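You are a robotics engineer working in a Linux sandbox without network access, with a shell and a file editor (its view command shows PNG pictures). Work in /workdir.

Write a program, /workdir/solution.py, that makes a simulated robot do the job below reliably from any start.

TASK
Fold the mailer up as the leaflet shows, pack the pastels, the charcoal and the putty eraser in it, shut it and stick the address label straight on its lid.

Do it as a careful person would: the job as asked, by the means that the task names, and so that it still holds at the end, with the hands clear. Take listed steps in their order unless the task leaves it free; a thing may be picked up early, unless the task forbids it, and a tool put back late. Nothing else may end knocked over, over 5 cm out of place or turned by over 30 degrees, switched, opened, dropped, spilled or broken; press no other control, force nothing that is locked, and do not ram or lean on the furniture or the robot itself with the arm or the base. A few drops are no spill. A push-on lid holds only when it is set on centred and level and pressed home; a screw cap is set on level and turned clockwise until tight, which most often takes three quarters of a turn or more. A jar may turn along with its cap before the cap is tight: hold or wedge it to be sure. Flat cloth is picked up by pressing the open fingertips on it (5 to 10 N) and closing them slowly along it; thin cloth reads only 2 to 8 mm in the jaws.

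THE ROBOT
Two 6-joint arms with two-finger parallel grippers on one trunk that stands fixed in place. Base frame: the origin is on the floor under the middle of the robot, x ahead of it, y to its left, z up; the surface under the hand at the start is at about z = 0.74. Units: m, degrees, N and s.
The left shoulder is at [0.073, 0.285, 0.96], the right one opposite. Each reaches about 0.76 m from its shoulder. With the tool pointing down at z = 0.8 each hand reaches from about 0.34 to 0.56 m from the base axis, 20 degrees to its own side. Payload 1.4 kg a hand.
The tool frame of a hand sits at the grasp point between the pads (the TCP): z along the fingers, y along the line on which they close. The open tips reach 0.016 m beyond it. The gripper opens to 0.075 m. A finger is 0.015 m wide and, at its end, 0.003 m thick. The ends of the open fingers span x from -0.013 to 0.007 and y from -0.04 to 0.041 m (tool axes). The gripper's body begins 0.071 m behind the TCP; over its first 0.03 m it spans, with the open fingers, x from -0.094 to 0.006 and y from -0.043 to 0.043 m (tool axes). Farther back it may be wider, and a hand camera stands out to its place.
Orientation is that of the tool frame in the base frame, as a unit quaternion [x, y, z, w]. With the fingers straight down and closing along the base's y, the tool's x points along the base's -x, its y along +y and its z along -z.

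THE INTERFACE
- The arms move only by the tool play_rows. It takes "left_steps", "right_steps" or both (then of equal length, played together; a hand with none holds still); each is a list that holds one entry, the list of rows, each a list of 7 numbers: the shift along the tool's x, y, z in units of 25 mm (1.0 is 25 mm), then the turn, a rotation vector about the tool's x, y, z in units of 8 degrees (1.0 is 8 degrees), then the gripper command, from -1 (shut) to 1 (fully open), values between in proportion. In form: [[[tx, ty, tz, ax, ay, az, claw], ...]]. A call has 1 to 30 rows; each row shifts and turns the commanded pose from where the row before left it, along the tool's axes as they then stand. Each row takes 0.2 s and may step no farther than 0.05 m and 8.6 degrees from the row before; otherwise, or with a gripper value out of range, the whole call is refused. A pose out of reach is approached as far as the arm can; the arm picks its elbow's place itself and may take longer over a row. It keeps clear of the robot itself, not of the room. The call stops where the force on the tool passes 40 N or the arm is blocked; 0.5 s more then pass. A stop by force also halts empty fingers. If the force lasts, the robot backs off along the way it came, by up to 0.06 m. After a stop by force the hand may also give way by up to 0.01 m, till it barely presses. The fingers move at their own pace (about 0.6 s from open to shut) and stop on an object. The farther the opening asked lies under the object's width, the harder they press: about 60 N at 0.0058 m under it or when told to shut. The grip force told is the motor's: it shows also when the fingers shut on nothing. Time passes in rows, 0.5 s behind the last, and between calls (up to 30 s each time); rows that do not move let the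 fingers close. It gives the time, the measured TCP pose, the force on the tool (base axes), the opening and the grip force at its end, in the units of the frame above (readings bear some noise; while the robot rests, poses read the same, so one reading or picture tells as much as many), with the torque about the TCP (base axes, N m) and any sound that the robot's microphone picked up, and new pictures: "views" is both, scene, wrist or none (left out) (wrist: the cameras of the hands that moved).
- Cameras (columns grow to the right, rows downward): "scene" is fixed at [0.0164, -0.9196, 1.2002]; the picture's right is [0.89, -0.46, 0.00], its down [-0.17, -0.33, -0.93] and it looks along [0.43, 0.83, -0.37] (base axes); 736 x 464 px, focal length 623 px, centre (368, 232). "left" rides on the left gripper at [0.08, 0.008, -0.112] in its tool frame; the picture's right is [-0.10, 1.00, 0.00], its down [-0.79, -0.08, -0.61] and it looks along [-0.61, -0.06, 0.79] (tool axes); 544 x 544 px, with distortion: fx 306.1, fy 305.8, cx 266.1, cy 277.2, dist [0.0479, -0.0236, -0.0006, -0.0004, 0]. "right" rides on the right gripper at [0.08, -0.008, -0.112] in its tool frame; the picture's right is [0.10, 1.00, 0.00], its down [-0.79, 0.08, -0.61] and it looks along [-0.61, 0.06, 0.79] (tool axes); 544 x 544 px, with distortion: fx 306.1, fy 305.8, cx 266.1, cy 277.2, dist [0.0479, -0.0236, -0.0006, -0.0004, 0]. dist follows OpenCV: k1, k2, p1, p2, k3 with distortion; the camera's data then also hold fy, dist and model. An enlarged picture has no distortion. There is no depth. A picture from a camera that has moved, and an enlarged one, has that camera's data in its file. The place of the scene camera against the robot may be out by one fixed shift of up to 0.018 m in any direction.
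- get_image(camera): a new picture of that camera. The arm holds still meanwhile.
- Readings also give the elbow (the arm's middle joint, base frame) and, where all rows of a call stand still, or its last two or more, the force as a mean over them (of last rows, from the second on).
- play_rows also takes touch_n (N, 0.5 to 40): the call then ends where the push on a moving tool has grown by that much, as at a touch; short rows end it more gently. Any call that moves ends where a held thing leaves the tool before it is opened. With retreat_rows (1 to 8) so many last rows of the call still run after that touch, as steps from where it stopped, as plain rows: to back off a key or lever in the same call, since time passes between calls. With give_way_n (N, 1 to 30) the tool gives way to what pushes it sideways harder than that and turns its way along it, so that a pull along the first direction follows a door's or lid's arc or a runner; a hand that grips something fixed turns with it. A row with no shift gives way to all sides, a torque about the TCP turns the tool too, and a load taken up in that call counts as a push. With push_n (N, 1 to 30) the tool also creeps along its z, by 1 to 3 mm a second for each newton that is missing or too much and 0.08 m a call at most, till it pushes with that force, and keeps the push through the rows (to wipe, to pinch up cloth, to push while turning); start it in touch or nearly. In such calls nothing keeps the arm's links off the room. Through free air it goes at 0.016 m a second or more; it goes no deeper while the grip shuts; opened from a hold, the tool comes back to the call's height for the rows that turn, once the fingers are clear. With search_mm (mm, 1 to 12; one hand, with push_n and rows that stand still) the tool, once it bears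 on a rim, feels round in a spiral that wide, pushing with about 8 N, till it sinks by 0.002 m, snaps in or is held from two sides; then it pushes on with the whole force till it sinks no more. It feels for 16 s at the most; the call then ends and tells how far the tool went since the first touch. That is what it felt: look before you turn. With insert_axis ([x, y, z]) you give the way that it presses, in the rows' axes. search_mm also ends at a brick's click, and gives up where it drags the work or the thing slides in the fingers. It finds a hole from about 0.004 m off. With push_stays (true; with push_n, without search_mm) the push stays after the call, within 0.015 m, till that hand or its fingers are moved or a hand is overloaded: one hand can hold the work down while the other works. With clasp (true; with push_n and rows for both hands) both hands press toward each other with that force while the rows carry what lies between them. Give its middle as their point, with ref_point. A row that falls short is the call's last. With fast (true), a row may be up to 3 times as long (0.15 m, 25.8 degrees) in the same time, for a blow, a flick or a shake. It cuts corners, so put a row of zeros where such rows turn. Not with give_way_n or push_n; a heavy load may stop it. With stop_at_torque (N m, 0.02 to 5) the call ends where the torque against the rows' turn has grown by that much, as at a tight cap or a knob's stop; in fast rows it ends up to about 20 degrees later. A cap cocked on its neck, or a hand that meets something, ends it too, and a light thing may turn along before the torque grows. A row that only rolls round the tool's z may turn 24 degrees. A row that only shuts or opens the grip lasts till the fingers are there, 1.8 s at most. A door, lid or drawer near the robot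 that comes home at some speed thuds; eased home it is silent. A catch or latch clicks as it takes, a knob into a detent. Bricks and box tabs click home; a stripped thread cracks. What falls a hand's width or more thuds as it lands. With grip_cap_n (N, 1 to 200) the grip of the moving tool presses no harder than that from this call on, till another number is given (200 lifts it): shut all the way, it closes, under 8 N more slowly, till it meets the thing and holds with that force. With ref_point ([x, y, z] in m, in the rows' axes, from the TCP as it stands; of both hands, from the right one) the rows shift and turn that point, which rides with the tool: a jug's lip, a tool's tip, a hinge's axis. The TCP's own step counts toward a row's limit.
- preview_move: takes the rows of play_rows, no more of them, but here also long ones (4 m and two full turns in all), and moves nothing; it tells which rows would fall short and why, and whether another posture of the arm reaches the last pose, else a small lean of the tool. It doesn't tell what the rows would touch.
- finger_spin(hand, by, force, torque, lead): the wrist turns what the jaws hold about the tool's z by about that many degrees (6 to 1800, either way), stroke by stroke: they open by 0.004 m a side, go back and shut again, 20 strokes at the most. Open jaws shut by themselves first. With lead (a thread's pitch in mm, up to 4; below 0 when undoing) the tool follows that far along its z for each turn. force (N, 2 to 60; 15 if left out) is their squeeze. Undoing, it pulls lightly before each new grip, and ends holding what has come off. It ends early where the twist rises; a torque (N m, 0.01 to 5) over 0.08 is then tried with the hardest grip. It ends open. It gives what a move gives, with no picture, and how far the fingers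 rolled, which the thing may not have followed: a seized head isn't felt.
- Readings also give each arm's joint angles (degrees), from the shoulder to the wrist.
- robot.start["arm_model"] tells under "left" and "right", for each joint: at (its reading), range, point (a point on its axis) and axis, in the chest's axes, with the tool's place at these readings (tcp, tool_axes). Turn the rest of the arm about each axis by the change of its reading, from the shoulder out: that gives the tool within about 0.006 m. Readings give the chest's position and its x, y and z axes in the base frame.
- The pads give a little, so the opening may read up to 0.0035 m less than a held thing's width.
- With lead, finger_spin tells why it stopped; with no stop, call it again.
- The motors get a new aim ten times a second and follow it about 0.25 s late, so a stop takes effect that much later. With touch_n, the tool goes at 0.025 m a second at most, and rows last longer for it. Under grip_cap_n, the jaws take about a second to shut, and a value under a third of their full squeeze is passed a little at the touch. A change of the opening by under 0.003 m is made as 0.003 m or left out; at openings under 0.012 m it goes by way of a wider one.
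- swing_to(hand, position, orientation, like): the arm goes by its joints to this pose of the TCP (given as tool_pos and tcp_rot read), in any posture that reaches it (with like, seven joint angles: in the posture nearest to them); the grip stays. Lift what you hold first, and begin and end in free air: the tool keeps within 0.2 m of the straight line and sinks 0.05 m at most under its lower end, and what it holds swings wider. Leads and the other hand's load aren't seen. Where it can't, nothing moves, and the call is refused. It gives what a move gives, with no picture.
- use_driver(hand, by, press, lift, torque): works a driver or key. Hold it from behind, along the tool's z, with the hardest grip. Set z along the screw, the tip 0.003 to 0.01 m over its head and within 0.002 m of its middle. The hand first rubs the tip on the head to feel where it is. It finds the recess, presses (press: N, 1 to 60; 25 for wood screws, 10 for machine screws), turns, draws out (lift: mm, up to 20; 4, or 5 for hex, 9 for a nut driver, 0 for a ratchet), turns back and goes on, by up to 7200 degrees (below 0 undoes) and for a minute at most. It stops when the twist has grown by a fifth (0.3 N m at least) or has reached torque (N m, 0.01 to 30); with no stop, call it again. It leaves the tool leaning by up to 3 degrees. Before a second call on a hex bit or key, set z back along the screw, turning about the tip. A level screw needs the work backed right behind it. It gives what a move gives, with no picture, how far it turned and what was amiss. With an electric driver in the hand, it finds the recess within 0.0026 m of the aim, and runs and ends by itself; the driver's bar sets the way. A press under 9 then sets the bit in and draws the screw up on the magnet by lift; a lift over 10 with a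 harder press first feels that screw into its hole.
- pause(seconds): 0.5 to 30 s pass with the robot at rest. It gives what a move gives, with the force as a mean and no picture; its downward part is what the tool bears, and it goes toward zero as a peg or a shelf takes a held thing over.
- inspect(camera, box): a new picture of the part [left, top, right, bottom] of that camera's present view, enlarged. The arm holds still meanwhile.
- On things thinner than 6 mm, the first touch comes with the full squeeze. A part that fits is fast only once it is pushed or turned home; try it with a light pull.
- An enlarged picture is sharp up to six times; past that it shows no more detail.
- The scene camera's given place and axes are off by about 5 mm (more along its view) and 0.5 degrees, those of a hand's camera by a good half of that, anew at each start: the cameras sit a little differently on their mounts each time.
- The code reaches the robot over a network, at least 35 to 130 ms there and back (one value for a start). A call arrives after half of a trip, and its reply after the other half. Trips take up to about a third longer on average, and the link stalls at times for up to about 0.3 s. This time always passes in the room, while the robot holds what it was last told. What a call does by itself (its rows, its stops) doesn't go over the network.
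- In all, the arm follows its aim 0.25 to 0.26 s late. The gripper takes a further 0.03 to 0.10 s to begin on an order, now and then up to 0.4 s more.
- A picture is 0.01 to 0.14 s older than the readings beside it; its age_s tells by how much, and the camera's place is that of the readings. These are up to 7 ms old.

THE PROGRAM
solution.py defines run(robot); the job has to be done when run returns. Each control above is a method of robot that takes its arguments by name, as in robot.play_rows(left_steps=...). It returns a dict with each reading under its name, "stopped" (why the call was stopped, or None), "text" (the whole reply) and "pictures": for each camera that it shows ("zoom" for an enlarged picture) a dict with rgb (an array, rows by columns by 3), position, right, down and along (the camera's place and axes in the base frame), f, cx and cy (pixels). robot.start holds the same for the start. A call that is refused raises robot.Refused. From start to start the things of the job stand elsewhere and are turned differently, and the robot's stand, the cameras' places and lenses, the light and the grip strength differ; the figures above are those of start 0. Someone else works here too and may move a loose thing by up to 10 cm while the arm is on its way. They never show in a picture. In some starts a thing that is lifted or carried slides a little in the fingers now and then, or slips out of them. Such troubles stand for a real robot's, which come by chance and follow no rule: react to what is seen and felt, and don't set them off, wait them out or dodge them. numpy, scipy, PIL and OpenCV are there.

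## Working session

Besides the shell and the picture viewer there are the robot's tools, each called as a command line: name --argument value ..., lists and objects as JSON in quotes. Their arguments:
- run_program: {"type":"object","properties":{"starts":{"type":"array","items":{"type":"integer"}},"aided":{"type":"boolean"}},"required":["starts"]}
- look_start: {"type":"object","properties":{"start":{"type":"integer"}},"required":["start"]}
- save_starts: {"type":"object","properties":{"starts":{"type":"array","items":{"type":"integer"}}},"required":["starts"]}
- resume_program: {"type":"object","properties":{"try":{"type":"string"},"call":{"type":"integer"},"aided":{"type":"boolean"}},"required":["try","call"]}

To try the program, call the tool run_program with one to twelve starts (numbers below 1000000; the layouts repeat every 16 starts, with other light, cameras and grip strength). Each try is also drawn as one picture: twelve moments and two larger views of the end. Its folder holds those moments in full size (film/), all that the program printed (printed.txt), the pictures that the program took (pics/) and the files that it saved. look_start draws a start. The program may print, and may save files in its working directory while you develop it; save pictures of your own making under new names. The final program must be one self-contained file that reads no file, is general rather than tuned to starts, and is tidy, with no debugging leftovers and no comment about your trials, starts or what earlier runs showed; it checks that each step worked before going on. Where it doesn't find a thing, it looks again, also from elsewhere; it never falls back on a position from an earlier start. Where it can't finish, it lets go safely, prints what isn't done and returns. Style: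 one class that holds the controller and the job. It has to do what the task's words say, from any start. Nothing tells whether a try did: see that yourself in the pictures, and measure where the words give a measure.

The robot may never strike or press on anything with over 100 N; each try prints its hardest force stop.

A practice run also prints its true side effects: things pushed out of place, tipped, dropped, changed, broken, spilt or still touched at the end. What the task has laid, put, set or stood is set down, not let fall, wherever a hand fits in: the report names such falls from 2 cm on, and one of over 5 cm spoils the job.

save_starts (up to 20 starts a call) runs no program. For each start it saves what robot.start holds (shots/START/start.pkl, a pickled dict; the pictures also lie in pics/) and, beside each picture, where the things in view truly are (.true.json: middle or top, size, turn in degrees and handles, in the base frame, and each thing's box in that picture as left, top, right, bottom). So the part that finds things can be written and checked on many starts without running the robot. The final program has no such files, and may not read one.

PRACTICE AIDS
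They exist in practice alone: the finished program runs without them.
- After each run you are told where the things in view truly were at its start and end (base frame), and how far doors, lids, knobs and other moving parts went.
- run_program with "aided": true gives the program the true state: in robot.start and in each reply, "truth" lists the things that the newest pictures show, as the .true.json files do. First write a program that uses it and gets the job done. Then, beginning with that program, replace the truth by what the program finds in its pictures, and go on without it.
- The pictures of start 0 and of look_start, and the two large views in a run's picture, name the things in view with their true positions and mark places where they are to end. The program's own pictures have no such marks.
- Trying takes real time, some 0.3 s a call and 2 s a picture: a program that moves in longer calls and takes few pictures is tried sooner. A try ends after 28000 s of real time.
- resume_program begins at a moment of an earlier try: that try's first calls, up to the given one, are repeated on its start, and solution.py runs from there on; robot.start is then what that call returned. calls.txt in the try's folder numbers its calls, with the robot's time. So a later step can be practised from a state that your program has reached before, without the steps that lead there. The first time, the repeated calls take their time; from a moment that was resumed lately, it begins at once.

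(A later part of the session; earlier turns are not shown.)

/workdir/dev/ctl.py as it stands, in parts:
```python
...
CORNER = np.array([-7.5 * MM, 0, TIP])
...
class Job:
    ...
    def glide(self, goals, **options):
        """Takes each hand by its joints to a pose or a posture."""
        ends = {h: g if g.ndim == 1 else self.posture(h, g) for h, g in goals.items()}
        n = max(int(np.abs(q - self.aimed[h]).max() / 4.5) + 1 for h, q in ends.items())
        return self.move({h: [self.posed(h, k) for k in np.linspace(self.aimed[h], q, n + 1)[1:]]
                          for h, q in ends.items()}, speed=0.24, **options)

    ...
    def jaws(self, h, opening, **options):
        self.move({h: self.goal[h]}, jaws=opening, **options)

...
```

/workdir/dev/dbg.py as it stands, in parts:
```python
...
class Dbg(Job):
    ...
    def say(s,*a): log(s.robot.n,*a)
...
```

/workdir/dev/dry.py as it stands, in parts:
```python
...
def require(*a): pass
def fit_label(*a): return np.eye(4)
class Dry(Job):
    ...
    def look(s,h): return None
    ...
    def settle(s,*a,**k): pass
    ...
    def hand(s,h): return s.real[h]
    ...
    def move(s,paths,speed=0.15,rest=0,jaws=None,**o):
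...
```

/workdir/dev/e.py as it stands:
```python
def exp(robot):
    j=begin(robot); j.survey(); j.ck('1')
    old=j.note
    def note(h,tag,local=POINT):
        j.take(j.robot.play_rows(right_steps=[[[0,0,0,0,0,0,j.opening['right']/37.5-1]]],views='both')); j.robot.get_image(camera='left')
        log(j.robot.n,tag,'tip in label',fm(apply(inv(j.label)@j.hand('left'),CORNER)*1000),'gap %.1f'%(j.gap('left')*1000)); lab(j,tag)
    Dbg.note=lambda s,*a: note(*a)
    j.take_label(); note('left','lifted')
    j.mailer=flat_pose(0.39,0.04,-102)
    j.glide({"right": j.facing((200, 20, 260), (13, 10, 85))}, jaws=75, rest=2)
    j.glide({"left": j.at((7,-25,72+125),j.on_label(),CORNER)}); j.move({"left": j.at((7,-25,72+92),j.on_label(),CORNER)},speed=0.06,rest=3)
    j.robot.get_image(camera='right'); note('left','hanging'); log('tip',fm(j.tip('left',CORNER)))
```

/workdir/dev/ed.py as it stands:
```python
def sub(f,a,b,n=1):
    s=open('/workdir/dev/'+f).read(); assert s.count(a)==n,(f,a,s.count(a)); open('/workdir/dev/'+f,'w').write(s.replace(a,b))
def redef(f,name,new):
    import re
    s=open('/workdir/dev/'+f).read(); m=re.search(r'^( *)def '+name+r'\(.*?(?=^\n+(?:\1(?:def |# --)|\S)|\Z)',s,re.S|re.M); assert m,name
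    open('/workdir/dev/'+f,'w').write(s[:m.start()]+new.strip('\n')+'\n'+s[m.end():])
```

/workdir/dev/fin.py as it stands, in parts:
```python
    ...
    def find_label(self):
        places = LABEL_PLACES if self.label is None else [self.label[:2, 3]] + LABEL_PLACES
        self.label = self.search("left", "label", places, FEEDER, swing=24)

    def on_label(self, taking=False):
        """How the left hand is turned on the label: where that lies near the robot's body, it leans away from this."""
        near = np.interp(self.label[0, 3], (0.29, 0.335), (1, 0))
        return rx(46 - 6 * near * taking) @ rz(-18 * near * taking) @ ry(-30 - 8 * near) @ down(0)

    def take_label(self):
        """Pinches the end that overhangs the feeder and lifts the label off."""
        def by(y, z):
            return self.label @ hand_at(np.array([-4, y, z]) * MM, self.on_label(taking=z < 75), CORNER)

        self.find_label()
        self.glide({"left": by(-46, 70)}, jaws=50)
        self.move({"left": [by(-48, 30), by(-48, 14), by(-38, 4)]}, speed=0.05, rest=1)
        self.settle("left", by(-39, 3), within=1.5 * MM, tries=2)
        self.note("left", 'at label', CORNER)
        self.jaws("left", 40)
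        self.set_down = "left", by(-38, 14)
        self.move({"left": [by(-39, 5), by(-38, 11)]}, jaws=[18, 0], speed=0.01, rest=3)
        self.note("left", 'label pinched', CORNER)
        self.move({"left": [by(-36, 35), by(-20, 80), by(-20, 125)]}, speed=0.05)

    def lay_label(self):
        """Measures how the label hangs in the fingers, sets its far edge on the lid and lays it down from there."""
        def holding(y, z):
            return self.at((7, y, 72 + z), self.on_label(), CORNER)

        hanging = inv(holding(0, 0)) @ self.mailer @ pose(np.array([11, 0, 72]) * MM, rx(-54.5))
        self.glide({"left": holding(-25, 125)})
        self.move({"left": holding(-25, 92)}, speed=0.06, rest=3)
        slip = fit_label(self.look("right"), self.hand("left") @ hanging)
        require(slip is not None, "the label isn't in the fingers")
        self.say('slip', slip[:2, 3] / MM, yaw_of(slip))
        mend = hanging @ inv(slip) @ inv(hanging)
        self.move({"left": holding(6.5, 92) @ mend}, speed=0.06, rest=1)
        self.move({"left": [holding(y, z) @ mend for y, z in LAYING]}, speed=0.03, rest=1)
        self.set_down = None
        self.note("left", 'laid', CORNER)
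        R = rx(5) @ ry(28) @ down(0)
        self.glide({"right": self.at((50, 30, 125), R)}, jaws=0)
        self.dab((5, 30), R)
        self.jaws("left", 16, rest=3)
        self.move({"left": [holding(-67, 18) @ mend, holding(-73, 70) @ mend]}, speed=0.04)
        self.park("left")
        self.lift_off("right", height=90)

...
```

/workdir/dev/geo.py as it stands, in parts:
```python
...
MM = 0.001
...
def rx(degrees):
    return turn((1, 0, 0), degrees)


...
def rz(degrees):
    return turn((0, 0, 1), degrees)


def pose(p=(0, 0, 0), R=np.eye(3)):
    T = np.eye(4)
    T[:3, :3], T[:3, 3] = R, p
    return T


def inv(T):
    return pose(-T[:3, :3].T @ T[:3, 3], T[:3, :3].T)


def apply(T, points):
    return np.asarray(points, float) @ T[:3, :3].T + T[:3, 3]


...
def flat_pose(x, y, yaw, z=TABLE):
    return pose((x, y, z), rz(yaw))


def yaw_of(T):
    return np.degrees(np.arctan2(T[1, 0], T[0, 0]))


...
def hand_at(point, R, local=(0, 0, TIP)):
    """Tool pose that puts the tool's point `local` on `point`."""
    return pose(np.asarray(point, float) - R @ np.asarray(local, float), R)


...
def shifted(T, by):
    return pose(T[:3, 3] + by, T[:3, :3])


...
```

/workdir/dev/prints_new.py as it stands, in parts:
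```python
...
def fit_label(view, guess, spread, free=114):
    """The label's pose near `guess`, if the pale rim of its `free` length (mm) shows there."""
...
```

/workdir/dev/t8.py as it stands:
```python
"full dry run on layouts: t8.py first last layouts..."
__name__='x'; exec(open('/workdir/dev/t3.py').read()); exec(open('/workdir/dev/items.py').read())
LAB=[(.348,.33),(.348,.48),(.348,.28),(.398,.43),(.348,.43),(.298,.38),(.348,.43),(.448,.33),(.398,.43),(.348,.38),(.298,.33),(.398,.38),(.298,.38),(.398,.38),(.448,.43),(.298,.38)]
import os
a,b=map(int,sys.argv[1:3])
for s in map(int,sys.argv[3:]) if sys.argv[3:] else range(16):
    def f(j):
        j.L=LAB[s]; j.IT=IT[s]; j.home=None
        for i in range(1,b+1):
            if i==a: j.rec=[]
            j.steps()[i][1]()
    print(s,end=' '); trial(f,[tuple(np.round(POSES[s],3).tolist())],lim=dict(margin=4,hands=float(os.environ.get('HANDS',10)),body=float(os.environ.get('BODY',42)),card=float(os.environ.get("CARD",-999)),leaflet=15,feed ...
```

```bash
cd /workdir && mv dev/prints_new.py dev/prints.py && python3 - <<'EOF'
exec(open('dev/ed.py').read())
sub('fin.py','rx(46 - 6 * near * taking) @ rz(-18 * near * taking)','rx(46 - 3 * near * taking) @ rz(-18 * near * taking)')
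sub('fin.py','(0.29, 0.335), (1, 0)','(0.285, 0.33), (1, 0)')
redef('fin.py','take_label','''    def take_label(self):
        """Pinches the end that overhangs the feeder and lifts the label off."""
        def by(y, z):
            return self.label @ hand_at(np.array([-4, y, z]) * MM, self.on_label(taking=z < 75), CORNER)

        self.find_label()
        self.glide({"left": by(-44, 70)}, jaws=50)
        self.move({"left": by(-45, 34)}, speed=0.08, rest=2)
        seen = fit_label(self.look("left"), self.label, np.array([10 * MM] * 3 + [0.04] * 3))
        require(seen is not None, "the label isn't where it was seen")
        self.say('label off', (apply(inv(self.label) @ seen, (0, -0.04, 0)) - (0, -0.04, 0)) / MM)
        self.label = shifted(self.label, apply(seen, (0, -0.04, 0)) - apply(self.label, (0, -0.04, 0)))
        self.move({"left": [by(-46, 14), by(-37, 0)]}, speed=0.05, rest=1)
        self.settle("left", by(-37, 0), within=1.5 * MM, tries=2)
        self.note("left", 'at label', CORNER)
        self.jaws("left", 40)
        self.set_down = "left", by(-38, 14)
        self.move({"left": [by(-37, 3), by(-37, 10)]}, jaws=[18, 0], speed=0.01, rest=3)
        self.note("left", 'label pinched', CORNER)
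        self.move({"left": [by(-36, 35), by(-20, 80), by(-20, 125)]}, speed=0.05)
''')
sub('fin.py','''        hanging = inv(holding(0, 0)) @ self.mailer @ pose(np.array([11, 0, 72]) * MM, rx(-54.5))
''','''        hanging = inv(holding(0, 0)) @ self.mailer @ pose(np.array([11, 0, 72]) * MM, rx(-54.5)) @ pose((0, 37 * MM, 0))
''')
sub('fin.py','''        slip = fit_label(self.look("right"), self.hand("left") @ hanging)
        require(slip is not None, "the label isn't in the fingers")
        self.say('slip', slip[:2, 3] / MM, yaw_of(slip))
        mend = hanging @ inv(slip) @ inv(hanging)
''','''        spread = np.array([6 * MM, 5 * MM, 2 * MM, 0.04, 0.02, 0.12])
        seen = fit_label(self.look("right"), self.hand("left") @ hanging, spread, free=84)
        require(seen is not None, "the label isn't in the fingers")
        slip = inv(self.hand("left") @ hanging) @ seen
        self.say('slip', slip[:3, 3] / MM, yaw_of(slip))
        mend = hanging @ inv(flat_pose(*slip[:2, 3], yaw_of(slip), 0)) @ inv(hanging)
''')
EOF
echo 'def exp(robot):
    LAST[:]=99,5; begin(robot).run()' > dev/e.py; sed -i 's/^def fit_label(\*a): return np.eye(4)/def fit_label(v,T,*a,**k): return T/' dev/dry.py; ./b.sh; python3 dev/t8.py 1 17 10 1 | grep -v body; mkdir -p bak/dev_093; cp dev/{geo,art,prints,ctl,fold,lid,fin,dbg,e,dry}.py bak/dev_093
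```

```text
built
10 (0.3, 0.011, -94.736)
   feeder -1 hook:568<back_wall l
   feeder -0 back_wall:772 l
   feeder 9 back_wall:773 l
   feeder 7 push_round:659<fold_ear<back_ear<side l
   feeder 12 lift_off:442<fold_ear<back_ear<side l
   feeder -6 pry:516<raise_side<side_wall<side l
   feeder -3 jaws:292<pry<raise_side<side_wall<side l
   feeder -2 pry:524<raise_side<side_wall<side l
   feeder 10 raise_side:871<side_wall<side l
   leaflet 0 release:689<side r
   leaflet 8 release:690<side r
   hands 8 shut:1099 
   feeder 4 take_label:1226<stick_label l
1 (0.401, 0.117, -87.878)
   feeder 10 hook:568<back_wall l
   feeder 11 back_wall:772 l
   feeder 3 pry:516<raise_side<side_wall<side l
   feeder 6 jaws:292<pry<raise_side<side_wall<side l
   feeder 8 pry:524<raise_side<side_wall<side l
   feeder 10 raise_side:871<side_wall<side l
   hands 8 shut:1099 
   feeder 5 take_label:1226<stick_label l
```

run_program --starts '[1,4,5,8,9,10,12,15,19,23,29,30]' --aided true

```text
start 1: the program ran to its end; ended at 1299 s after 573 calls; force stops 0; side effects: none; picture: runs/093_start1/film.png
truly, at the start (base frame, m): mailer middle [0.401, 0.117, 0.741], turned -88.0 degrees; pastels middle [0.435, -0.28, 0.757], turned -111.0 degrees; mailer inside top [0.405, 0.117, 0.743], turned -88.0 degrees; charcoal middle [0.366, -0.25, 0.756], turned -117.0 degrees; putty eraser middle [0.304, -0.233, 0.756], turned -106.0 degrees; label middle [0.348, 0.48, 0.815], turned -90.0 degrees; mailer right inner wall middle [0.409, -0.094, 0.741], turned to 0.0 degrees (shut 90.0, open 0.0); mailer right front ear middle [0.313, -0.007, 0.741], turned to -0.0 degrees (shut 90.0, open 0.0); mailer right wall top middle [0.408, -0.055, 0.741], turned to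 0.0 degrees (shut 90.0, open 0.0); mailer front wall middle [0.307, 0.114, 0.741], turned to 0.0 degrees (shut 90.0, open 0.0); mailer right outer wall middle [0.406, -0.017, 0.741], turned to -0.0 degrees (shut 90.0, open 0.0); mailer left front ear middle [0.304, 0.235, 0.741], turned to -0.0 degrees (shut 90.0, open 0.0); picking board middle [0.376, -0.254, 0.744], turned -114.0 degrees; mailer left outer wall middle [0.396, 0.251, 0.741], turned to -0.0 degrees (shut 90.0, open 0.0); mailer left wall top middle [0.395, 0.29, 0.741], turned to 0.0 degrees (shut 90.0, open 0.0); mailer right back ear middle [0.499, -0.001, 0.741], turned to 0.0 degrees (shut 90.0, open 0.0)
truly, at the end (base frame, m): label middle [0.395, 0.039, 0.812], turned -103.0 degrees; label feeder middle [0.374, 0.48, 0.777], turned -90.0 degrees; picking board middle [0.376, -0.254, 0.744], turned -114.0 degrees; mailer left wall top middle [0.417, 0.139, 0.813], turned to 84.7 degrees (shut 90.0, open 0.0); mailer left inner wall middle [0.416, 0.135, 0.778], turned to 94.7 degrees (shut 90.0, open 0.0); mailer front wall middle [0.336, 0.061, 0.777], turned to 89.4 degrees (shut 90.0, open 0.0); mailer right wall top middle [0.371, -0.046, 0.813], turned to 90.1 degrees (shut 90.0, open 0.0); mailer lid middle [0.394, 0.046, 0.81], turned to 91.4 degrees (shut 90.0, open 0.0); mailer right outer wall middle [0.37, -0.049, 0.777], turned to 89.6 degrees (shut 90.0, open 0.0); mailer leaflet middle [0.629, -0.235, 0.873], turned -90.0 degrees; mailer right lid wing middle [0.374, -0.039, 0.784], turned to 89.2 degrees (shut 90.0, open 0.0); mailer back wall middle [0.451, 0.032, 0.777], turned to 90.9 degrees (shut 90.0, open 0.0); folded orange t-shirt middle [0.372, 0.685, 0.771], turned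 -89.0 degrees; folded orange t-shirt middle [0.381, 0.678, 0.75], turned -91.0 degrees
truly, parts that move: mailer right inner wall turns from 90 (shut) to 0 (open) degrees: 0 at the start, 0 to 107.7 on the way, 89.3 at the end; mailer right front ear turns from 90 (shut) to 0 (open) degrees: -0 at the start, -53.5 to 139.7 on the way, 89.5 at the end; mailer right wall top turns from 90 (shut) to 0 (open) degrees: 0 at the start, -0.1 to 99.4 on the way, 90.1 at the end; mailer front wall turns from 90 (shut) to 0 (open) degrees: 0 at the start, 0 to 153.6 on the way, 89.4 at the end; mailer right outer wall turns from 90 (shut) to 0 (open) degrees: -0 at the start, -0 to 90.3 on the way, 89.6 at the end; mailer left front ear turns from 90 (shut) to 0 (open) degrees: -0 at the start, -53.5 to 151.2 on the way, 89.5 at the end; mailer left outer wall turns from 90 (shut) to 0 (open) degrees: -0 at the start, -0.2 to 90.3 on the way, 89.6 at the end; mailer left wall top turns from 90 (shut) to 0 (open) degrees: 0 at the start, -0.2 to 85.9 on the way, 84.7 at the end
The mailer is folded, packed, shut and labelled.

start 4: the program ran to its end; ended at 1363 s after 594 calls; force stops 1, the hardest at 40 N; side effects: none; picture: runs/093_start4/film.png
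truly, at the start (base frame, m): mailer middle [0.277, 0.12, 0.741], turned -95.0 degrees; pastels middle [0.418, -0.348, 0.757], turned -107.0 degrees; mailer inside top [0.281, 0.12, 0.743], turned -95.0 degrees; charcoal middle [0.347, -0.323, 0.756], turned -113.0 degrees; putty eraser middle [0.283, -0.311, 0.756], turned -102.0 degrees; label middle [0.348, 0.43, 0.815], turned -90.0 degrees; mailer right inner wall middle [0.257, -0.09, 0.741], turned to 0.0 degrees (shut 90.0, open 0.0); mailer right wall top middle [0.261, -0.052, 0.741], turned to 0.0 degrees (shut 90.0, open 0.0); mailer right outer wall middle [0.265, -0.013, 0.741], turned to -0.0 degrees (shut 90.0, open 0.0); mailer right back ear middle [0.359, -0.009, 0.741], turned to 0.0 degrees (shut 90.0, open 0.0); mailer front wall middle [0.183, 0.129, 0.741], turned to -0.0 degrees (shut 90.0, open 0.0); mailer back wall middle [0.371, 0.111, 0.741], turned to -0.0 degrees (shut 90.0, open 0.0); mailer right front ear middle [0.173, 0.008, 0.741], turned to -0.0 degrees (shut 90.0, open 0.0); picking board middle [0.356, -0.326, 0.744], turned -110.0 degrees; mailer right lid wing middle [0.453, -0.01, 0.741], turned to 0.0 degrees (shut 90.0, open 0.0); mailer left outer wall middle [0.29, 0.254, 0.741], turned to -0.0 degrees (shut 90.0, open 0.0)
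truly, at the end (base frame, m): label middle [0.396, 0.036, 0.813], turned -101.0 degrees; label feeder middle [0.374, 0.43, 0.777], turned -90.0 degrees; picking board middle [0.357, -0.326, 0.744], turned -110.0 degrees; mailer left wall top middle [0.415, 0.138, 0.813], turned to 87.1 degrees (shut 90.0, open 0.0); mailer left inner wall middle [0.414, 0.134, 0.778], turned to 92.3 degrees (shut 90.0, open 0.0); mailer right wall top middle [0.377, -0.049, 0.813], turned to 89.1 degrees (shut 90.0, open 0.0); mailer front wall middle [0.338, 0.056, 0.777], turned to 89.4 degrees (shut 90.0, open 0.0); mailer lid middle [0.397, 0.045, 0.81], turned to 91.4 degrees (shut 90.0, open 0.0); mailer leaflet middle [0.629, -0.285, 0.873], turned -90.0 degrees; mailer right outer wall middle [0.377, -0.052, 0.777], turned to 89.6 degrees (shut 90.0, open 0.0); mailer right lid wing middle [0.38, -0.041, 0.784], turned to 89.2 degrees (shut 90.0, open 0.0); folded orange t-shirt middle [0.372, 0.635, 0.771], turned -89.0 degrees; folded orange t-shirt middle [0.381, 0.628, 0.75], turned -91.0 degrees; mailer back wall middle [0.453, 0.033, 0.777], turned to 90.9 degrees (shut 90.0, open 0.0)
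truly, parts that move: mailer right inner wall turns from 90 (shut) to 0 (open) degrees: 0 at the start, 0 to 110.8 on the way, 90.3 at the end; mailer right wall top turns from 90 (shut) to 0 (open) degrees: 0 at the start, -0.2 to 99.3 on the way, 89.1 at the end; mailer right outer wall turns from 90 (shut) to 0 (open) degrees: -0 at the start, -0 to 90.3 on the way, 89.6 at the end; mailer right back ear turns from 90 (shut) to 0 (open) degrees: 0 at the start, -24 to 143.7 on the way, 89.5 at the end; mailer front wall turns from 90 (shut) to 0 (open) degrees: -0 at the start, -0 to 154.5 on the way, 89.4 at the end; mailer back wall turns from 90 (shut) to 0 (open) degrees: -0 at the start, -0 to 146.3 on the way, 90.9 at the end; mailer right front ear turns from 90 (shut) to 0 (open) degrees: -0 at the start, -56.7 to 140.6 on the way, 89.5 at the end; mailer right lid wing turns from 90 (shut) to 0 (open) degrees: 0 at the start, -0.8 to 147.5 on the way, 89.2 at the end
Trouble: stopped in row 1 (left hand): the force on the tool passed its limit at 40 N (the readings are from after the stop); the commanded pose is now the measured one
The mailer is folded, packed, shut and labelled.

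start 5: the program ran to its end; ended at 1340 s after 587 calls; force stops 0; side effects: none; picture: runs/093_start5/film.png
truly, at the start (base frame, m): mailer middle [0.252, 0.032, 0.741], turned -72.0 degrees; pastels middle [0.391, -0.285, 0.757], turned -67.0 degrees; mailer inside top [0.256, 0.033, 0.743], turned -72.0 degrees; charcoal middle [0.32, -0.311, 0.756], turned -73.0 degrees; putty eraser middle [0.263, -0.342, 0.756], turned -62.0 degrees; label middle [0.298, 0.38, 0.815], turned -90.0 degrees; mailer back wall middle [0.342, 0.062, 0.741], turned to -0.0 degrees (shut 90.0, open 0.0); picking board middle [0.329, -0.307, 0.744], turned -70.0 degrees; mailer left back ear middle [0.302, 0.177, 0.741], turned to 0.0 degrees (shut 90.0, open 0.0); mailer lid middle [0.43, 0.091, 0.741], turned to -0.0 degrees (shut 90.0, open 0.0); mailer leaflet middle [0.579, -0.335, 0.873], turned -90.0 degrees; mailer right back ear middle [0.378, -0.054, 0.741], turned to 0.0 degrees (shut 90.0, open 0.0); mailer left outer wall middle [0.21, 0.159, 0.741], turned to -0.0 degrees (shut 90.0, open 0.0); mailer left lid wing middle [0.394, 0.199, 0.741], turned to 0.0 degrees (shut 90.0, open 0.0); mailer right inner wall middle [0.318, -0.168, 0.741], turned to 0.0 degrees (shut 90.0, open 0.0); mailer right lid wing middle [0.465, -0.017, 0.741], turned to 0.0 degrees (shut 90.0, open 0.0)
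truly, at the end (base frame, m): mailer middle [0.385, 0.044, 0.741], turned -101.0 degrees; label middle [0.386, 0.044, 0.812], turned -102.0 degrees; label feeder middle [0.324, 0.38, 0.777], turned -90.0 degrees; picking board middle [0.336, -0.324, 0.744], turned -77.0 degrees; mailer left wall top middle [0.403, 0.137, 0.813], turned to 83.8 degrees (shut 90.0, open 0.0); mailer left front ear middle [0.371, 0.143, 0.776], turned to 89.5 degrees (shut 90.0, open 0.0); mailer left outer wall middle [0.404, 0.14, 0.777], turned to 89.6 degrees (shut 90.0, open 0.0); mailer left lid wing middle [0.403, 0.129, 0.784], turned to 89.2 degrees (shut 90.0, open 0.0); mailer leaflet middle [0.588, -0.332, 0.873], turned -92.0 degrees; folded orange t-shirt middle [0.322, 0.585, 0.771], turned -89.0 degrees; folded orange t-shirt middle [0.331, 0.578, 0.75], turned -91.0 degrees; mailer right wall top middle [0.367, -0.05, 0.813], turned to 89.4 degrees (shut 90.0, open 0.0); mailer lid middle [0.385, 0.044, 0.81], turned to 91.4 degrees (shut 90.0, open 0.0); mailer front wall middle [0.327, 0.055, 0.777], turned to 89.4 degrees (shut 90.0, open 0.0); mailer right outer wall middle [0.366, -0.053, 0.777], turned to 89.6 degrees (shut 90.0, open 0.0); mailer right inner wall middle [0.368, -0.046, 0.778], turned to 90.0 degrees (shut 90.0, open 0.0)
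truly, parts that move: mailer back wall turns from 90 (shut) to 0 (open) degrees: -0 at the start, -0 to 148.2 on the way, 90.9 at the end; mailer left back ear turns from 90 (shut) to 0 (open) degrees: 0 at the start, -13.7 to 139.3 on the way, 89.5 at the end; mailer lid turns from 90 (shut) to 0 (open) degrees: -0 at the start, -44.9 to 91.5 on the way, 91.4 at the end; mailer right back ear turns from 90 (shut) to 0 (open) degrees: 0 at the start, -28.3 to 140.3 on the way, 89.5 at the end; mailer left outer wall turns from 90 (shut) to 0 (open) degrees: -0 at the start, -0.8 to 90.3 on the way, 89.6 at the end; mailer left lid wing turns from 90 (shut) to 0 (open) degrees: 0 at the start, -1.5 to 147.7 on the way, 89.2 at the end; mailer right inner wall turns from 90 (shut) to 0 (open) degrees: 0 at the start, -0.1 to 106.4 on the way, 90 at the end; mailer right lid wing turns from 90 (shut) to 0 (open) degrees: 0 at the start, -1.5 to 148.1 on the way, 89.2 at the end
The mailer is folded, packed, shut and labelled.

start 8: the program ran to its end; ended at 1254 s after 554 calls; force stops 0; side effects: none; picture: runs/093_start8/film.png
truly, at the start (base frame, m): mailer middle [0.415, 0.09, 0.741], turned -90.0 degrees; pastels middle [0.46, -0.344, 0.757], turned -123.0 degrees; mailer inside top [0.419, 0.09, 0.743], turned -90.0 degrees; charcoal middle [0.399, -0.3, 0.756], turned -129.0 degrees; putty eraser middle [0.341, -0.271, 0.756], turned -118.0 degrees; label middle [0.398, 0.43, 0.815], turned -90.0 degrees; mailer front wall middle [0.321, 0.09, 0.741], turned to 0.0 degrees (shut 90.0, open 0.0); mailer right inner wall middle [0.416, -0.121, 0.741], turned to 0.0 degrees (shut 90.0, open 0.0); mailer right wall top middle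 [0.416, -0.083, 0.741], turned to 0.0 degrees (shut 90.0, open 0.0); mailer right front ear middle [0.323, -0.031, 0.741], turned to -0.0 degrees (shut 90.0, open 0.0); mailer left front ear middle [0.322, 0.212, 0.741], turned to -0.0 degrees (shut 90.0, open 0.0); picking board middle [0.407, -0.306, 0.744], turned -126.0 degrees; mailer right outer wall middle [0.416, -0.044, 0.741], turned to -0.0 degrees (shut 90.0, open 0.0); mailer left outer wall middle [0.415, 0.224, 0.741], turned to -0.0 degrees (shut 90.0, open 0.0); mailer back wall middle [0.51, 0.09, 0.741], turned to -0.0 degrees (shut 90.0, open 0.0); mailer left wall top middle [0.415, 0.263, 0.741], turned to 0.0 degrees (shut 90.0, open 0.0)
truly, at the end (base frame, m): label middle [0.376, 0.035, 0.812], turned -103.0 degrees; label feeder middle [0.424, 0.43, 0.777], turned -90.0 degrees; picking board middle [0.407, -0.306, 0.744], turned -126.0 degrees; mailer left wall top middle [0.399, 0.139, 0.813], turned to 88.3 degrees (shut 90.0, open 0.0); mailer left outer wall middle [0.399, 0.142, 0.777], turned to 89.6 degrees (shut 90.0, open 0.0); mailer left inner wall middle [0.398, 0.135, 0.778], turned to 91.1 degrees (shut 90.0, open 0.0); mailer right wall top middle [0.358, -0.047, 0.813], turned to 89.1 degrees (shut 90.0, open 0.0); mailer lid middle [0.379, 0.045, 0.81], turned to 91.4 degrees (shut 90.0, open 0.0); mailer front wall middle [0.32, 0.058, 0.777], turned to 89.4 degrees (shut 90.0, open 0.0); mailer right outer wall middle [0.357, -0.051, 0.777], turned to 89.6 degrees (shut 90.0, open 0.0); mailer right lid wing middle [0.361, -0.04, 0.784], turned to 89.2 degrees (shut 90.0, open 0.0); folded orange t-shirt middle [0.422, 0.635, 0.771], turned -89.0 degrees; folded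 orange t-shirt middle [0.431, 0.628, 0.75], turned -91.0 degrees; mailer back wall middle [0.435, 0.033, 0.777], turned to 90.9 degrees (shut 90.0, open 0.0); mailer leaflet middle [0.679, -0.285, 0.873], turned -90.0 degrees
truly, parts that move: mailer front wall turns from 90 (shut) to 0 (open) degrees: 0 at the start, 0 to 152 on the way, 89.4 at the end; mailer right inner wall turns from 90 (shut) to 0 (open) degrees: 0 at the start, 0 to 111.7 on the way, 90.3 at the end; mailer right wall top turns from 90 (shut) to 0 (open) degrees: 0 at the start, -0.6 to 99.3 on the way, 89.1 at the end; mailer right front ear turns from 90 (shut) to 0 (open) degrees: -0 at the start, -47.9 to 139.4 on the way, 89.5 at the end; mailer left front ear turns from 90 (shut) to 0 (open) degrees: -0 at the start, -47.9 to 152.6 on the way, 89.5 at the end; mailer right outer wall turns from 90 (shut) to 0 (open) degrees: -0 at the start, -0 to 90.3 on the way, 89.6 at the end; mailer left outer wall turns from 90 (shut) to 0 (open) degrees: -0 at the start, -0.8 to 90.3 on the way, 89.6 at the end; mailer back wall turns from 90 (shut) to 0 (open) degrees: -0 at the start, -0 to 146.9 on the way, 90.9 at the end
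The mailer is folded, packed, shut and labelled.

start 9: the program ran to its end; ended at 1339 s after 589 calls; force stops 0; side effects: none; picture: runs/093_start9/film.png
truly, at the start (base frame, m): mailer middle [0.294, 0.007, 0.741], turned -96.0 degrees; pastels middle [0.463, -0.331, 0.757], turned -86.0 degrees; mailer inside top [0.298, 0.006, 0.743], turned -96.0 degrees; charcoal middle [0.388, -0.332, 0.756], turned -92.0 degrees; putty eraser middle [0.325, -0.344, 0.756], turned -81.0 degrees; label middle [0.348, 0.38, 0.815], turned -90.0 degrees; picking board middle [0.398, -0.332, 0.744], turned -89.0 degrees; mailer front wall middle [0.2, 0.016, 0.741], turned to -0.0 degrees (shut 90.0, open 0.0); mailer left outer wall middle [0.307, 0.14, 0.741], turned to -0.0 degrees (shut 90.0, open 0.0); mailer left front ear middle [0.213, 0.137, 0.741], turned to -0.0 degrees (shut 90.0, open 0.0); mailer left wall top middle [0.311, 0.179, 0.741], turned to 0.0 degrees (shut 90.0, open 0.0); mailer right inner wall middle [0.272, -0.203, 0.741], turned to 0.0 degrees (shut 90.0, open 0.0); mailer back wall middle [0.388, -0.003, 0.741], turned to -0.0 degrees (shut 90.0, open 0.0); mailer left back ear middle [0.398, 0.118, 0.741], turned to 0.0 degrees (shut 90.0, open 0.0); mailer right wall top middle [0.276, -0.165, 0.741], turned to 0.0 degrees (shut 90.0, open 0.0); mailer left inner wall middle [0.315, 0.217, 0.741], turned to 0.0 degrees (shut 90.0, open 0.0)
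truly, at the end (base frame, m): label middle [0.398, 0.035, 0.812], turned -102.0 degrees; label feeder middle [0.374, 0.38, 0.777], turned -90.0 degrees; picking board middle [0.399, -0.332, 0.744], turned -89.0 degrees; mailer left wall top middle [0.419, 0.137, 0.813], turned to 87.5 degrees (shut 90.0, open 0.0); mailer left outer wall middle [0.419, 0.14, 0.777], turned to 89.6 degrees (shut 90.0, open 0.0); mailer left inner wall middle [0.418, 0.133, 0.778], turned to 91.9 degrees (shut 90.0, open 0.0); folded orange t-shirt middle [0.372, 0.585, 0.771], turned -89.0 degrees; mailer right wall top middle [0.376, -0.049, 0.813], turned to 89.2 degrees (shut 90.0, open 0.0); folded orange t-shirt middle [0.381, 0.578, 0.75], turned -91.0 degrees; mailer front wall middle [0.34, 0.057, 0.777], turned to 89.4 degrees (shut 90.0, open 0.0); mailer lid middle [0.398, 0.044, 0.81], turned to 91.4 degrees (shut 90.0, open 0.0); mailer right outer wall middle [0.375, -0.052, 0.777], turned to 89.6 degrees (shut 90.0, open 0.0); mailer leaflet middle [0.64, -0.338, 0.873], turned -92.0 degrees; mailer right lid wing middle [0.379, -0.041, 0.784], turned to 89.2 degrees (shut 90.0, open 0.0); mailer back wall middle [0.454, 0.031, 0.777], turned to 90.9 degrees (shut 90.0, open 0.0)
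truly, parts that move: mailer front wall turns from 90 (shut) to 0 (open) degrees: -0 at the start, -0 to 154.2 on the way, 89.4 at the end; mailer left outer wall turns from 90 (shut) to 0 (open) degrees: -0 at the start, -0.3 to 90.1 on the way, 89.6 at the end; mailer left front ear turns from 90 (shut) to 0 (open) degrees: -0 at the start, -55.6 to 146.8 on the way, 89.5 at the end; mailer left wall top turns from 90 (shut) to 0 (open) degrees: 0 at the start, -0.6 to 89.6 on the way, 87.5 at the end; mailer right inner wall turns from 90 (shut) to 0 (open) degrees: 0 at the start, 0 to 110 on the way, 90.2 at the end; mailer back wall turns from 90 (shut) to 0 (open) degrees: -0 at the start, -0 to 149.1 on the way, 90.9 at the end; mailer left back ear turns from 90 (shut) to 0 (open) degrees: 0 at the start, -15.9 to 144.7 on the way, 89.5 at the end; mailer right wall top turns from 90 (shut) to 0 (open) degrees: 0 at the start, -0.4 to 99 on the way, 89.2 at the end
The mailer is folded, packed, shut and labelled.

start 10: the program ran to its end; ended at 1452 s after 588 calls; force stops 0; side effects: none; picture: runs/093_start10/film.png
truly, at the start (base frame, m): mailer middle [0.3, 0.011, 0.741], turned -95.0 degrees; pastels middle [0.39, -0.435, 0.757], turned -91.0 degrees; mailer inside top [0.304, 0.011, 0.743], turned -95.0 degrees; charcoal middle [0.315, -0.43, 0.756], turned -97.0 degrees; putty eraser middle [0.251, -0.436, 0.756], turned -86.0 degrees; label middle [0.298, 0.33, 0.815], turned -90.0 degrees; mailer front wall middle [0.206, 0.019, 0.741], turned to 0.0 degrees (shut 90.0, open 0.0); mailer back wall middle [0.394, 0.003, 0.741], turned to -0.0 degrees (shut 90.0, open 0.0); mailer left outer wall middle [0.311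, 0.145, 0.741], turned to -0.0 degrees (shut 90.0, open 0.0); mailer left front ear middle [0.217, 0.14, 0.741], turned to -0.0 degrees (shut 90.0, open 0.0); mailer right inner wall middle [0.283, -0.199, 0.741], turned to 0.0 degrees (shut 90.0, open 0.0); mailer right front ear middle [0.197, -0.102, 0.741], turned to -0.0 degrees (shut 90.0, open 0.0); mailer right outer wall middle [0.289, -0.123, 0.741], turned to -0.0 degrees (shut 90.0, open 0.0); mailer left wall top middle [0.314, 0.183, 0.741], turned to 0.0 degrees (shut 90.0, open 0.0); mailer left back ear middle [0.403, 0.124, 0.741], turned to 0.0 degrees (shut 90.0, open 0.0); mailer right wall top middle [0.286, -0.161, 0.741], turned to 0.0 degrees (shut 90.0, open 0.0)
truly, at the end (base frame, m): label middle [0.298, 0.33, 0.815], turned -90.0 degrees; mailer right wall top middle [0.37, -0.048, 0.813], turned to 88.4 degrees (shut 90.0, open 0.0); label feeder middle [0.324, 0.33, 0.777], turned -90.0 degrees; mailer lid middle [0.391, 0.045, 0.81], turned to 91.5 degrees (shut 90.0, open 0.0); mailer right lid wing middle [0.374, -0.041, 0.784], turned to 89.2 degrees (shut 90.0, open 0.0); mailer right outer wall middle [0.37, -0.051, 0.777], turned to 89.6 degrees (shut 90.0, open 0.0); mailer back wall middle [0.448, 0.032, 0.777], turned to 90.8 degrees (shut 90.0, open 0.0); mailer tuck flap middle [0.336, 0.057, 0.776], turned to 88.1 degrees (shut 90.0, open 0.0); mailer front wall middle [0.333, 0.058, 0.777], turned to 89.4 degrees (shut 90.0, open 0.0); mailer left wall top middle [0.411, 0.138, 0.813], turned to 87.2 degrees (shut 90.0, open 0.0); mailer left lid wing middle [0.411, 0.13, 0.784], turned to 89.2 degrees (shut 90.0, open 0.0); mailer left inner wall middle [0.41, 0.134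, 0.778], turned to 92.2 degrees (shut 90.0, open 0.0); mailer left outer wall middle [0.412, 0.141, 0.777], turned to 89.6 degrees (shut 90.0, open 0.0); mailer left front ear middle [0.379, 0.145, 0.776], turned to 89.5 degrees (shut 90.0, open 0.0); folded orange t-shirt middle [0.322, 0.535, 0.771], turned -89.0 degrees; folded orange t-shirt middle [0.331, 0.528, 0.75], turned -91.0 degrees
truly, parts that move: mailer front wall turns from 90 (shut) to 0 (open) degrees: 0 at the start, 0 to 156 on the way, 89.4 at the end; mailer back wall turns from 90 (shut) to 0 (open) degrees: -0 at the start, -0 to 146.8 on the way, 90.8 at the end; mailer left outer wall turns from 90 (shut) to 0 (open) degrees: -0 at the start, -0.2 to 90.2 on the way, 89.6 at the end; mailer left front ear turns from 90 (shut) to 0 (open) degrees: -0 at the start, -61.6 to 142.3 on the way, 89.5 at the end; mailer right inner wall turns from 90 (shut) to 0 (open) degrees: 0 at the start, 0 to 108.5 on the way, 91 at the end; mailer right front ear turns from 90 (shut) to 0 (open) degrees: -0 at the start, -61.6 to 142.9 on the way, 89.5 at the end; mailer right outer wall turns from 90 (shut) to 0 (open) degrees: -0 at the start, -0 to 90.3 on the way, 89.6 at the end; mailer left wall top turns from 90 (shut) to 0 (open) degrees: 0 at the start, -0.6 to 99.1 on the way, 87.2 at the end
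Trouble: the lid's right wing isn't folded in
Trouble: the lid's right wing isn't folded in
Trouble: an arm fell short of its aim
Trouble: an arm fell short of its aim
Trouble: an arm fell short of its aim
Trouble: an arm fell short of its aim

start 12: the program ran to its end; ended at 1113 s after 485 calls; force stops 0; side effects: none; picture: runs/093_start12/film.png
truly, at the start (base frame, m): mailer middle [0.253, 0.022, 0.741], turned -96.0 degrees; pastels middle [0.37, -0.406, 0.757], turned -90.0 degrees; mailer inside top [0.257, 0.021, 0.743], turned -96.0 degrees; charcoal middle [0.295, -0.401, 0.756], turned -96.0 degrees; putty eraser middle [0.231, -0.408, 0.756], turned -85.0 degrees; label middle [0.298, 0.38, 0.815], turned -90.0 degrees; mailer back wall middle [0.347, 0.013, 0.741], turned to -0.0 degrees (shut 90.0, open 0.0); mailer right inner wall middle [0.232, -0.188, 0.741], turned to 0.0 degrees (shut 90.0, open 0.0); mailer front wall middle [0.159, 0.031, 0.741], turned to -0.0 degrees (shut 90.0, open 0.0); mailer left outer wall middle [0.266, 0.155, 0.741], turned to -0.0 degrees (shut 90.0, open 0.0); picking board middle [0.305, -0.402, 0.744], turned -93.0 degrees; mailer left back ear middle [0.357, 0.134, 0.741], turned to 0.0 degrees (shut 90.0, open 0.0); mailer right wall top middle [0.236, -0.15, 0.741], turned to 0.0 degrees (shut 90.0, open 0.0); mailer right outer wall middle [0.24, -0.112, 0.741], turned to -0.0 degrees (shut 90.0, open 0.0); mailer right back ear middle [0.334, -0.108, 0.741], turned to 0.0 degrees (shut 90.0, open 0.0); mailer left front ear middle [0.172, 0.152, 0.741], turned to -0.0 degrees (shut 90.0, open 0.0)
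truly, at the end (base frame, m): mailer middle [0.403, 0.003, 0.741], turned -89.0 degrees; pastels middle [0.393, 0.022, 0.752], turned -90.0 degrees; mailer inside top [0.407, 0.003, 0.743], turned -89.0 degrees; charcoal middle [0.439, 0.004, 0.751], turned -89.0 degrees; putty eraser middle [0.231, -0.408, 0.756], turned -85.0 degrees; label middle [0.298, 0.38, 0.815], turned -90.0 degrees; mailer right wall top middle [0.404, -0.092, 0.813], turned to 90.0 degrees (shut 90.0, open 0.0); mailer right lid wing middle [0.487, -0.11, 0.865], turned to 0.6 degrees (shut 90.0, open 0.0); mailer right front ear middle [0.371, -0.093, 0.776], turned to 89.5 degrees (shut 90.0, open 0.0); mailer right outer wall middle [0.404, -0.096, 0.777], turned to 89.6 degrees (shut 90.0, open 0.0); mailer right inner wall middle [0.404, -0.089, 0.778], turned to 89.4 degrees (shut 90.0, open 0.0); mailer right back ear middle [0.437, -0.092, 0.776], turned to 89.5 degrees (shut 90.0, open 0.0); label feeder middle [0.324, 0.38, 0.777], turned -90.0 degrees; mailer lid middle [0.487, 0.004, 0.865], turned to -24.0 degrees (shut 90.0, open 0.0); mailer tuck flap middle [0.524, 0.004, 0.946], turned to -0.2 degrees (shut 90.0, open 0.0); mailer front wall middle [0.344, 0.002, 0.777], turned to 89.7 degrees (shut 90.0, open 0.0)
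truly, parts that move: mailer back wall turns from 90 (shut) to 0 (open) degrees: -0 at the start, -0 to 146.9 on the way, 89.4 at the end; mailer right inner wall turns from 90 (shut) to 0 (open) degrees: 0 at the start, 0 to 105.8 on the way, 89.4 at the end; mailer front wall turns from 90 (shut) to 0 (open) degrees: -0 at the start, -0 to 155.1 on the way, 89.7 at the end; mailer left outer wall turns from 90 (shut) to 0 (open) degrees: -0 at the start, -0.8 to 90.3 on the way, 89.6 at the end; mailer left back ear turns from 90 (shut) to 0 (open) degrees: 0 at the start, -12.2 to 142.4 on the way, 89.5 at the end; mailer right wall top turns from 90 (shut) to 0 (open) degrees: 0 at the start, -0.2 to 99.2 on the way, 90 at the end; mailer right outer wall turns from 90 (shut) to 0 (open) degrees: -0 at the start, -0 to 90.3 on the way, 89.6 at the end; mailer right back ear turns from 90 (shut) to 0 (open) degrees: 0 at the start, -25.9 to 151.6 on the way, 89.5 at the end
Trouble: the putty eraser isn't where it was seen
Trouble: the putty eraser isn't where it was seen
Trouble: the putty eraser isn't where it was seen
Trouble: the putty eraser isn't where it was seen
Not done: pack the putty eraser; fold the tuck flap; fold the right wing; fold the left wing; shut the lid; lay the label on the lid; press the label on

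start 15: the program ran to its end; ended at 1425 s after 620 calls; force stops 1, the hardest at 40 N; side effects: none; picture: runs/093_start15/film.png
truly, at the start (base frame, m): mailer middle [0.332, 0.062, 0.741], turned -100.0 degrees; pastels middle [0.384, -0.338, 0.757], turned -84.0 degrees; mailer inside top [0.336, 0.062, 0.743], turned -100.0 degrees; charcoal middle [0.309, -0.342, 0.756], turned -90.0 degrees; putty eraser middle [0.245, -0.356, 0.756], turned -79.0 degrees; label middle [0.298, 0.38, 0.815], turned -90.0 degrees; mailer right inner wall middle [0.294, -0.145, 0.741], turned to 0.0 degrees (shut 90.0, open 0.0); mailer front wall middle [0.24, 0.08, 0.741], turned to 0.0 degrees (shut 90.0, open 0.0); mailer left outer wall middle [0.357, 0.194, 0.741], turned to -0.0 degrees (shut 90.0, open 0.0); mailer right wall top middle [0.301, -0.108, 0.741], turned to 0.0 degrees (shut 90.0, open 0.0); mailer left front ear middle [0.263, 0.199, 0.741], turned to -0.0 degrees (shut 90.0, open 0.0); mailer back wall middle [0.425, 0.045, 0.741], turned to -0.0 degrees (shut 90.0, open 0.0); picking board middle [0.319, -0.342, 0.744], turned -87.0 degrees; mailer left wall top middle [0.364, 0.232, 0.741], turned to 0.0 degrees (shut 90.0, open 0.0); mailer left back ear middle [0.446, 0.165, 0.741], turned to 0.0 degrees (shut 90.0, open 0.0); mailer right outer wall middle [0.308, -0.069, 0.741], turned to -0.0 degrees (shut 90.0, open 0.0)
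truly, at the end (base frame, m): label middle [0.371, 0.347, 0.815], turned 162.0 degrees; mailer right wall top middle [0.374, -0.05, 0.813], turned to 89.6 degrees (shut 90.0, open 0.0); mailer lid middle [0.395, 0.043, 0.81], turned to 91.5 degrees (shut 90.0, open 0.0); mailer right lid wing middle [0.377, -0.043, 0.784], turned to 89.2 degrees (shut 90.0, open 0.0); mailer left wall top middle [0.414, 0.136, 0.813], turned to 84.9 degrees (shut 90.0, open 0.0); mailer right outer wall middle [0.373, -0.054, 0.777], turned to 89.6 degrees (shut 90.0, open 0.0); mailer back wall middle [0.451, 0.03, 0.777], turned to 90.6 degrees (shut 90.0, open 0.0); mailer left front ear middle [0.382, 0.143, 0.776], turned to 89.5 degrees (shut 90.0, open 0.0); mailer left outer wall middle [0.415, 0.139, 0.777], turned to 89.6 degrees (shut 90.0, open 0.0); mailer tuck flap middle [0.339, 0.054, 0.776], turned to 88.1 degrees (shut 90.0, open 0.0); mailer left lid wing middle [0.414, 0.128, 0.784], turned to 89.2 degrees (shut 90.0, open 0.0); mailer front wall middle [0.336, 0.055, 0.777], turned to 89.4 degrees (shut 90.0, open 0.0); mailer left inner wall middle [0.413, 0.132, 0.778], turned to 94.5 degrees (shut 90.0, open 0.0); label feeder middle [0.324, 0.38, 0.777], turned -90.0 degrees; mailer leaflet middle [0.581, -0.334, 0.873], turned -91.0 degrees; folded orange t-shirt middle [0.322, 0.585, 0.771], turned -89.0 degrees
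truly, parts that move: mailer right inner wall turns from 90 (shut) to 0 (open) degrees: 0 at the start, 0 to 107.7 on the way, 89.8 at the end; mailer front wall turns from 90 (shut) to 0 (open) degrees: 0 at the start, 0 to 153.1 on the way, 89.4 at the end; mailer left outer wall turns from 90 (shut) to 0 (open) degrees: -0 at the start, -0.7 to 90 on the way, 89.6 at the end; mailer right wall top turns from 90 (shut) to 0 (open) degrees: 0 at the start, -0.2 to 99.3 on the way, 89.6 at the end; mailer left front ear turns from 90 (shut) to 0 (open) degrees: -0 at the start, -51.8 to 150.2 on the way, 89.5 at the end; mailer back wall turns from 90 (shut) to 0 (open) degrees: -0 at the start, -0 to 146.1 on the way, 90.6 at the end; mailer left wall top turns from 90 (shut) to 0 (open) degrees: 0 at the start, -0.1 to 93.3 on the way, 84.9 at the end; mailer left back ear turns from 90 (shut) to 0 (open) degrees: 0 at the start, -10.7 to 142.9 on the way, 89.5 at the end
Trouble: the putty eraser isn't where it was seen
Trouble: the putty eraser isn't in the fingers
Trouble: stopped in row 7 (right hand): the force on the tool passed its limit at 40 N (the readings are from after the stop); the commanded pose is now the measured one
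Trouble: the label isn't in the fingers
Trouble: the label can't be found
Trouble: the label can't be found

start 19: the program ran to its end; ended at 1284 s after 570 calls; force stops 0; side effects: none; picture: runs/093_start19/film.png
truly, at the start (base frame, m): mailer middle [0.345, 0.098, 0.741], turned -106.0 degrees; pastels middle [0.501, -0.347, 0.757], turned -96.0 degrees; mailer inside top [0.349, 0.097, 0.743], turned -106.0 degrees; charcoal middle [0.427, -0.336, 0.756], turned -102.0 degrees; putty eraser middle [0.362, -0.336, 0.756], turned -91.0 degrees; label middle [0.398, 0.43, 0.815], turned -90.0 degrees; mailer front wall middle [0.255, 0.124, 0.741], turned to 0.0 degrees (shut 90.0, open 0.0); mailer back wall middle [0.436, 0.071, 0.741], turned to -0.0 degrees (shut 90.0, open 0.0); mailer right outer wall middle [0.308, -0.031, 0.741], turned to -0.0 degrees (shut 90.0, open 0.0); mailer right inner wall middle [0.286, -0.105, 0.741], turned to 0.0 degrees (shut 90.0, open 0.0); mailer right front ear middle [0.222, 0.007, 0.741], turned to -0.0 degrees (shut 90.0, open 0.0); mailer right wall top middle [0.297, -0.068, 0.741], turned to 0.0 degrees (shut 90.0, open 0.0); mailer right back ear middle [0.401, -0.045, 0.741], turned to 0.0 degrees (shut 90.0, open 0.0); mailer left outer wall middle [0.383, 0.226, 0.741], turned to -0.0 degrees (shut 90.0, open 0.0); picking board middle [0.437, -0.337, 0.744], turned -99.0 degrees; mailer left front ear middle [0.29, 0.24, 0.741], turned to -0.0 degrees (shut 90.0, open 0.0)
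truly, at the end (base frame, m): label middle [0.39, 0.033, 0.812], turned -102.0 degrees; label feeder middle [0.424, 0.43, 0.777], turned -90.0 degrees; picking board middle [0.437, -0.337, 0.744], turned -99.0 degrees; mailer left wall top middle [0.409, 0.133, 0.813], turned to 86.2 degrees (shut 90.0, open 0.0); mailer left inner wall middle [0.409, 0.13, 0.778], turned to 93.2 degrees (shut 90.0, open 0.0); mailer right wall top middle [0.37, -0.053, 0.813], turned to 88.8 degrees (shut 90.0, open 0.0); mailer front wall middle [0.332, 0.053, 0.777], turned to 89.4 degrees (shut 90.0, open 0.0); mailer lid middle [0.39, 0.04, 0.81], turned to 91.3 degrees (shut 90.0, open 0.0); mailer right outer wall middle [0.369, -0.056, 0.777], turned to 89.6 degrees (shut 90.0, open 0.0); mailer right lid wing middle [0.373, -0.046, 0.784], turned to 89.2 degrees (shut 90.0, open 0.0); folded orange t-shirt middle [0.422, 0.635, 0.771], turned -89.0 degrees; folded orange t-shirt middle [0.431, 0.628, 0.75], turned -91.0 degrees; mailer back wall middle [0.447, 0.028, 0.777], turned to 91.0 degrees (shut 90.0, open 0.0); mailer leaflet middle [0.69, -0.279, 0.873], turned -92.0 degrees
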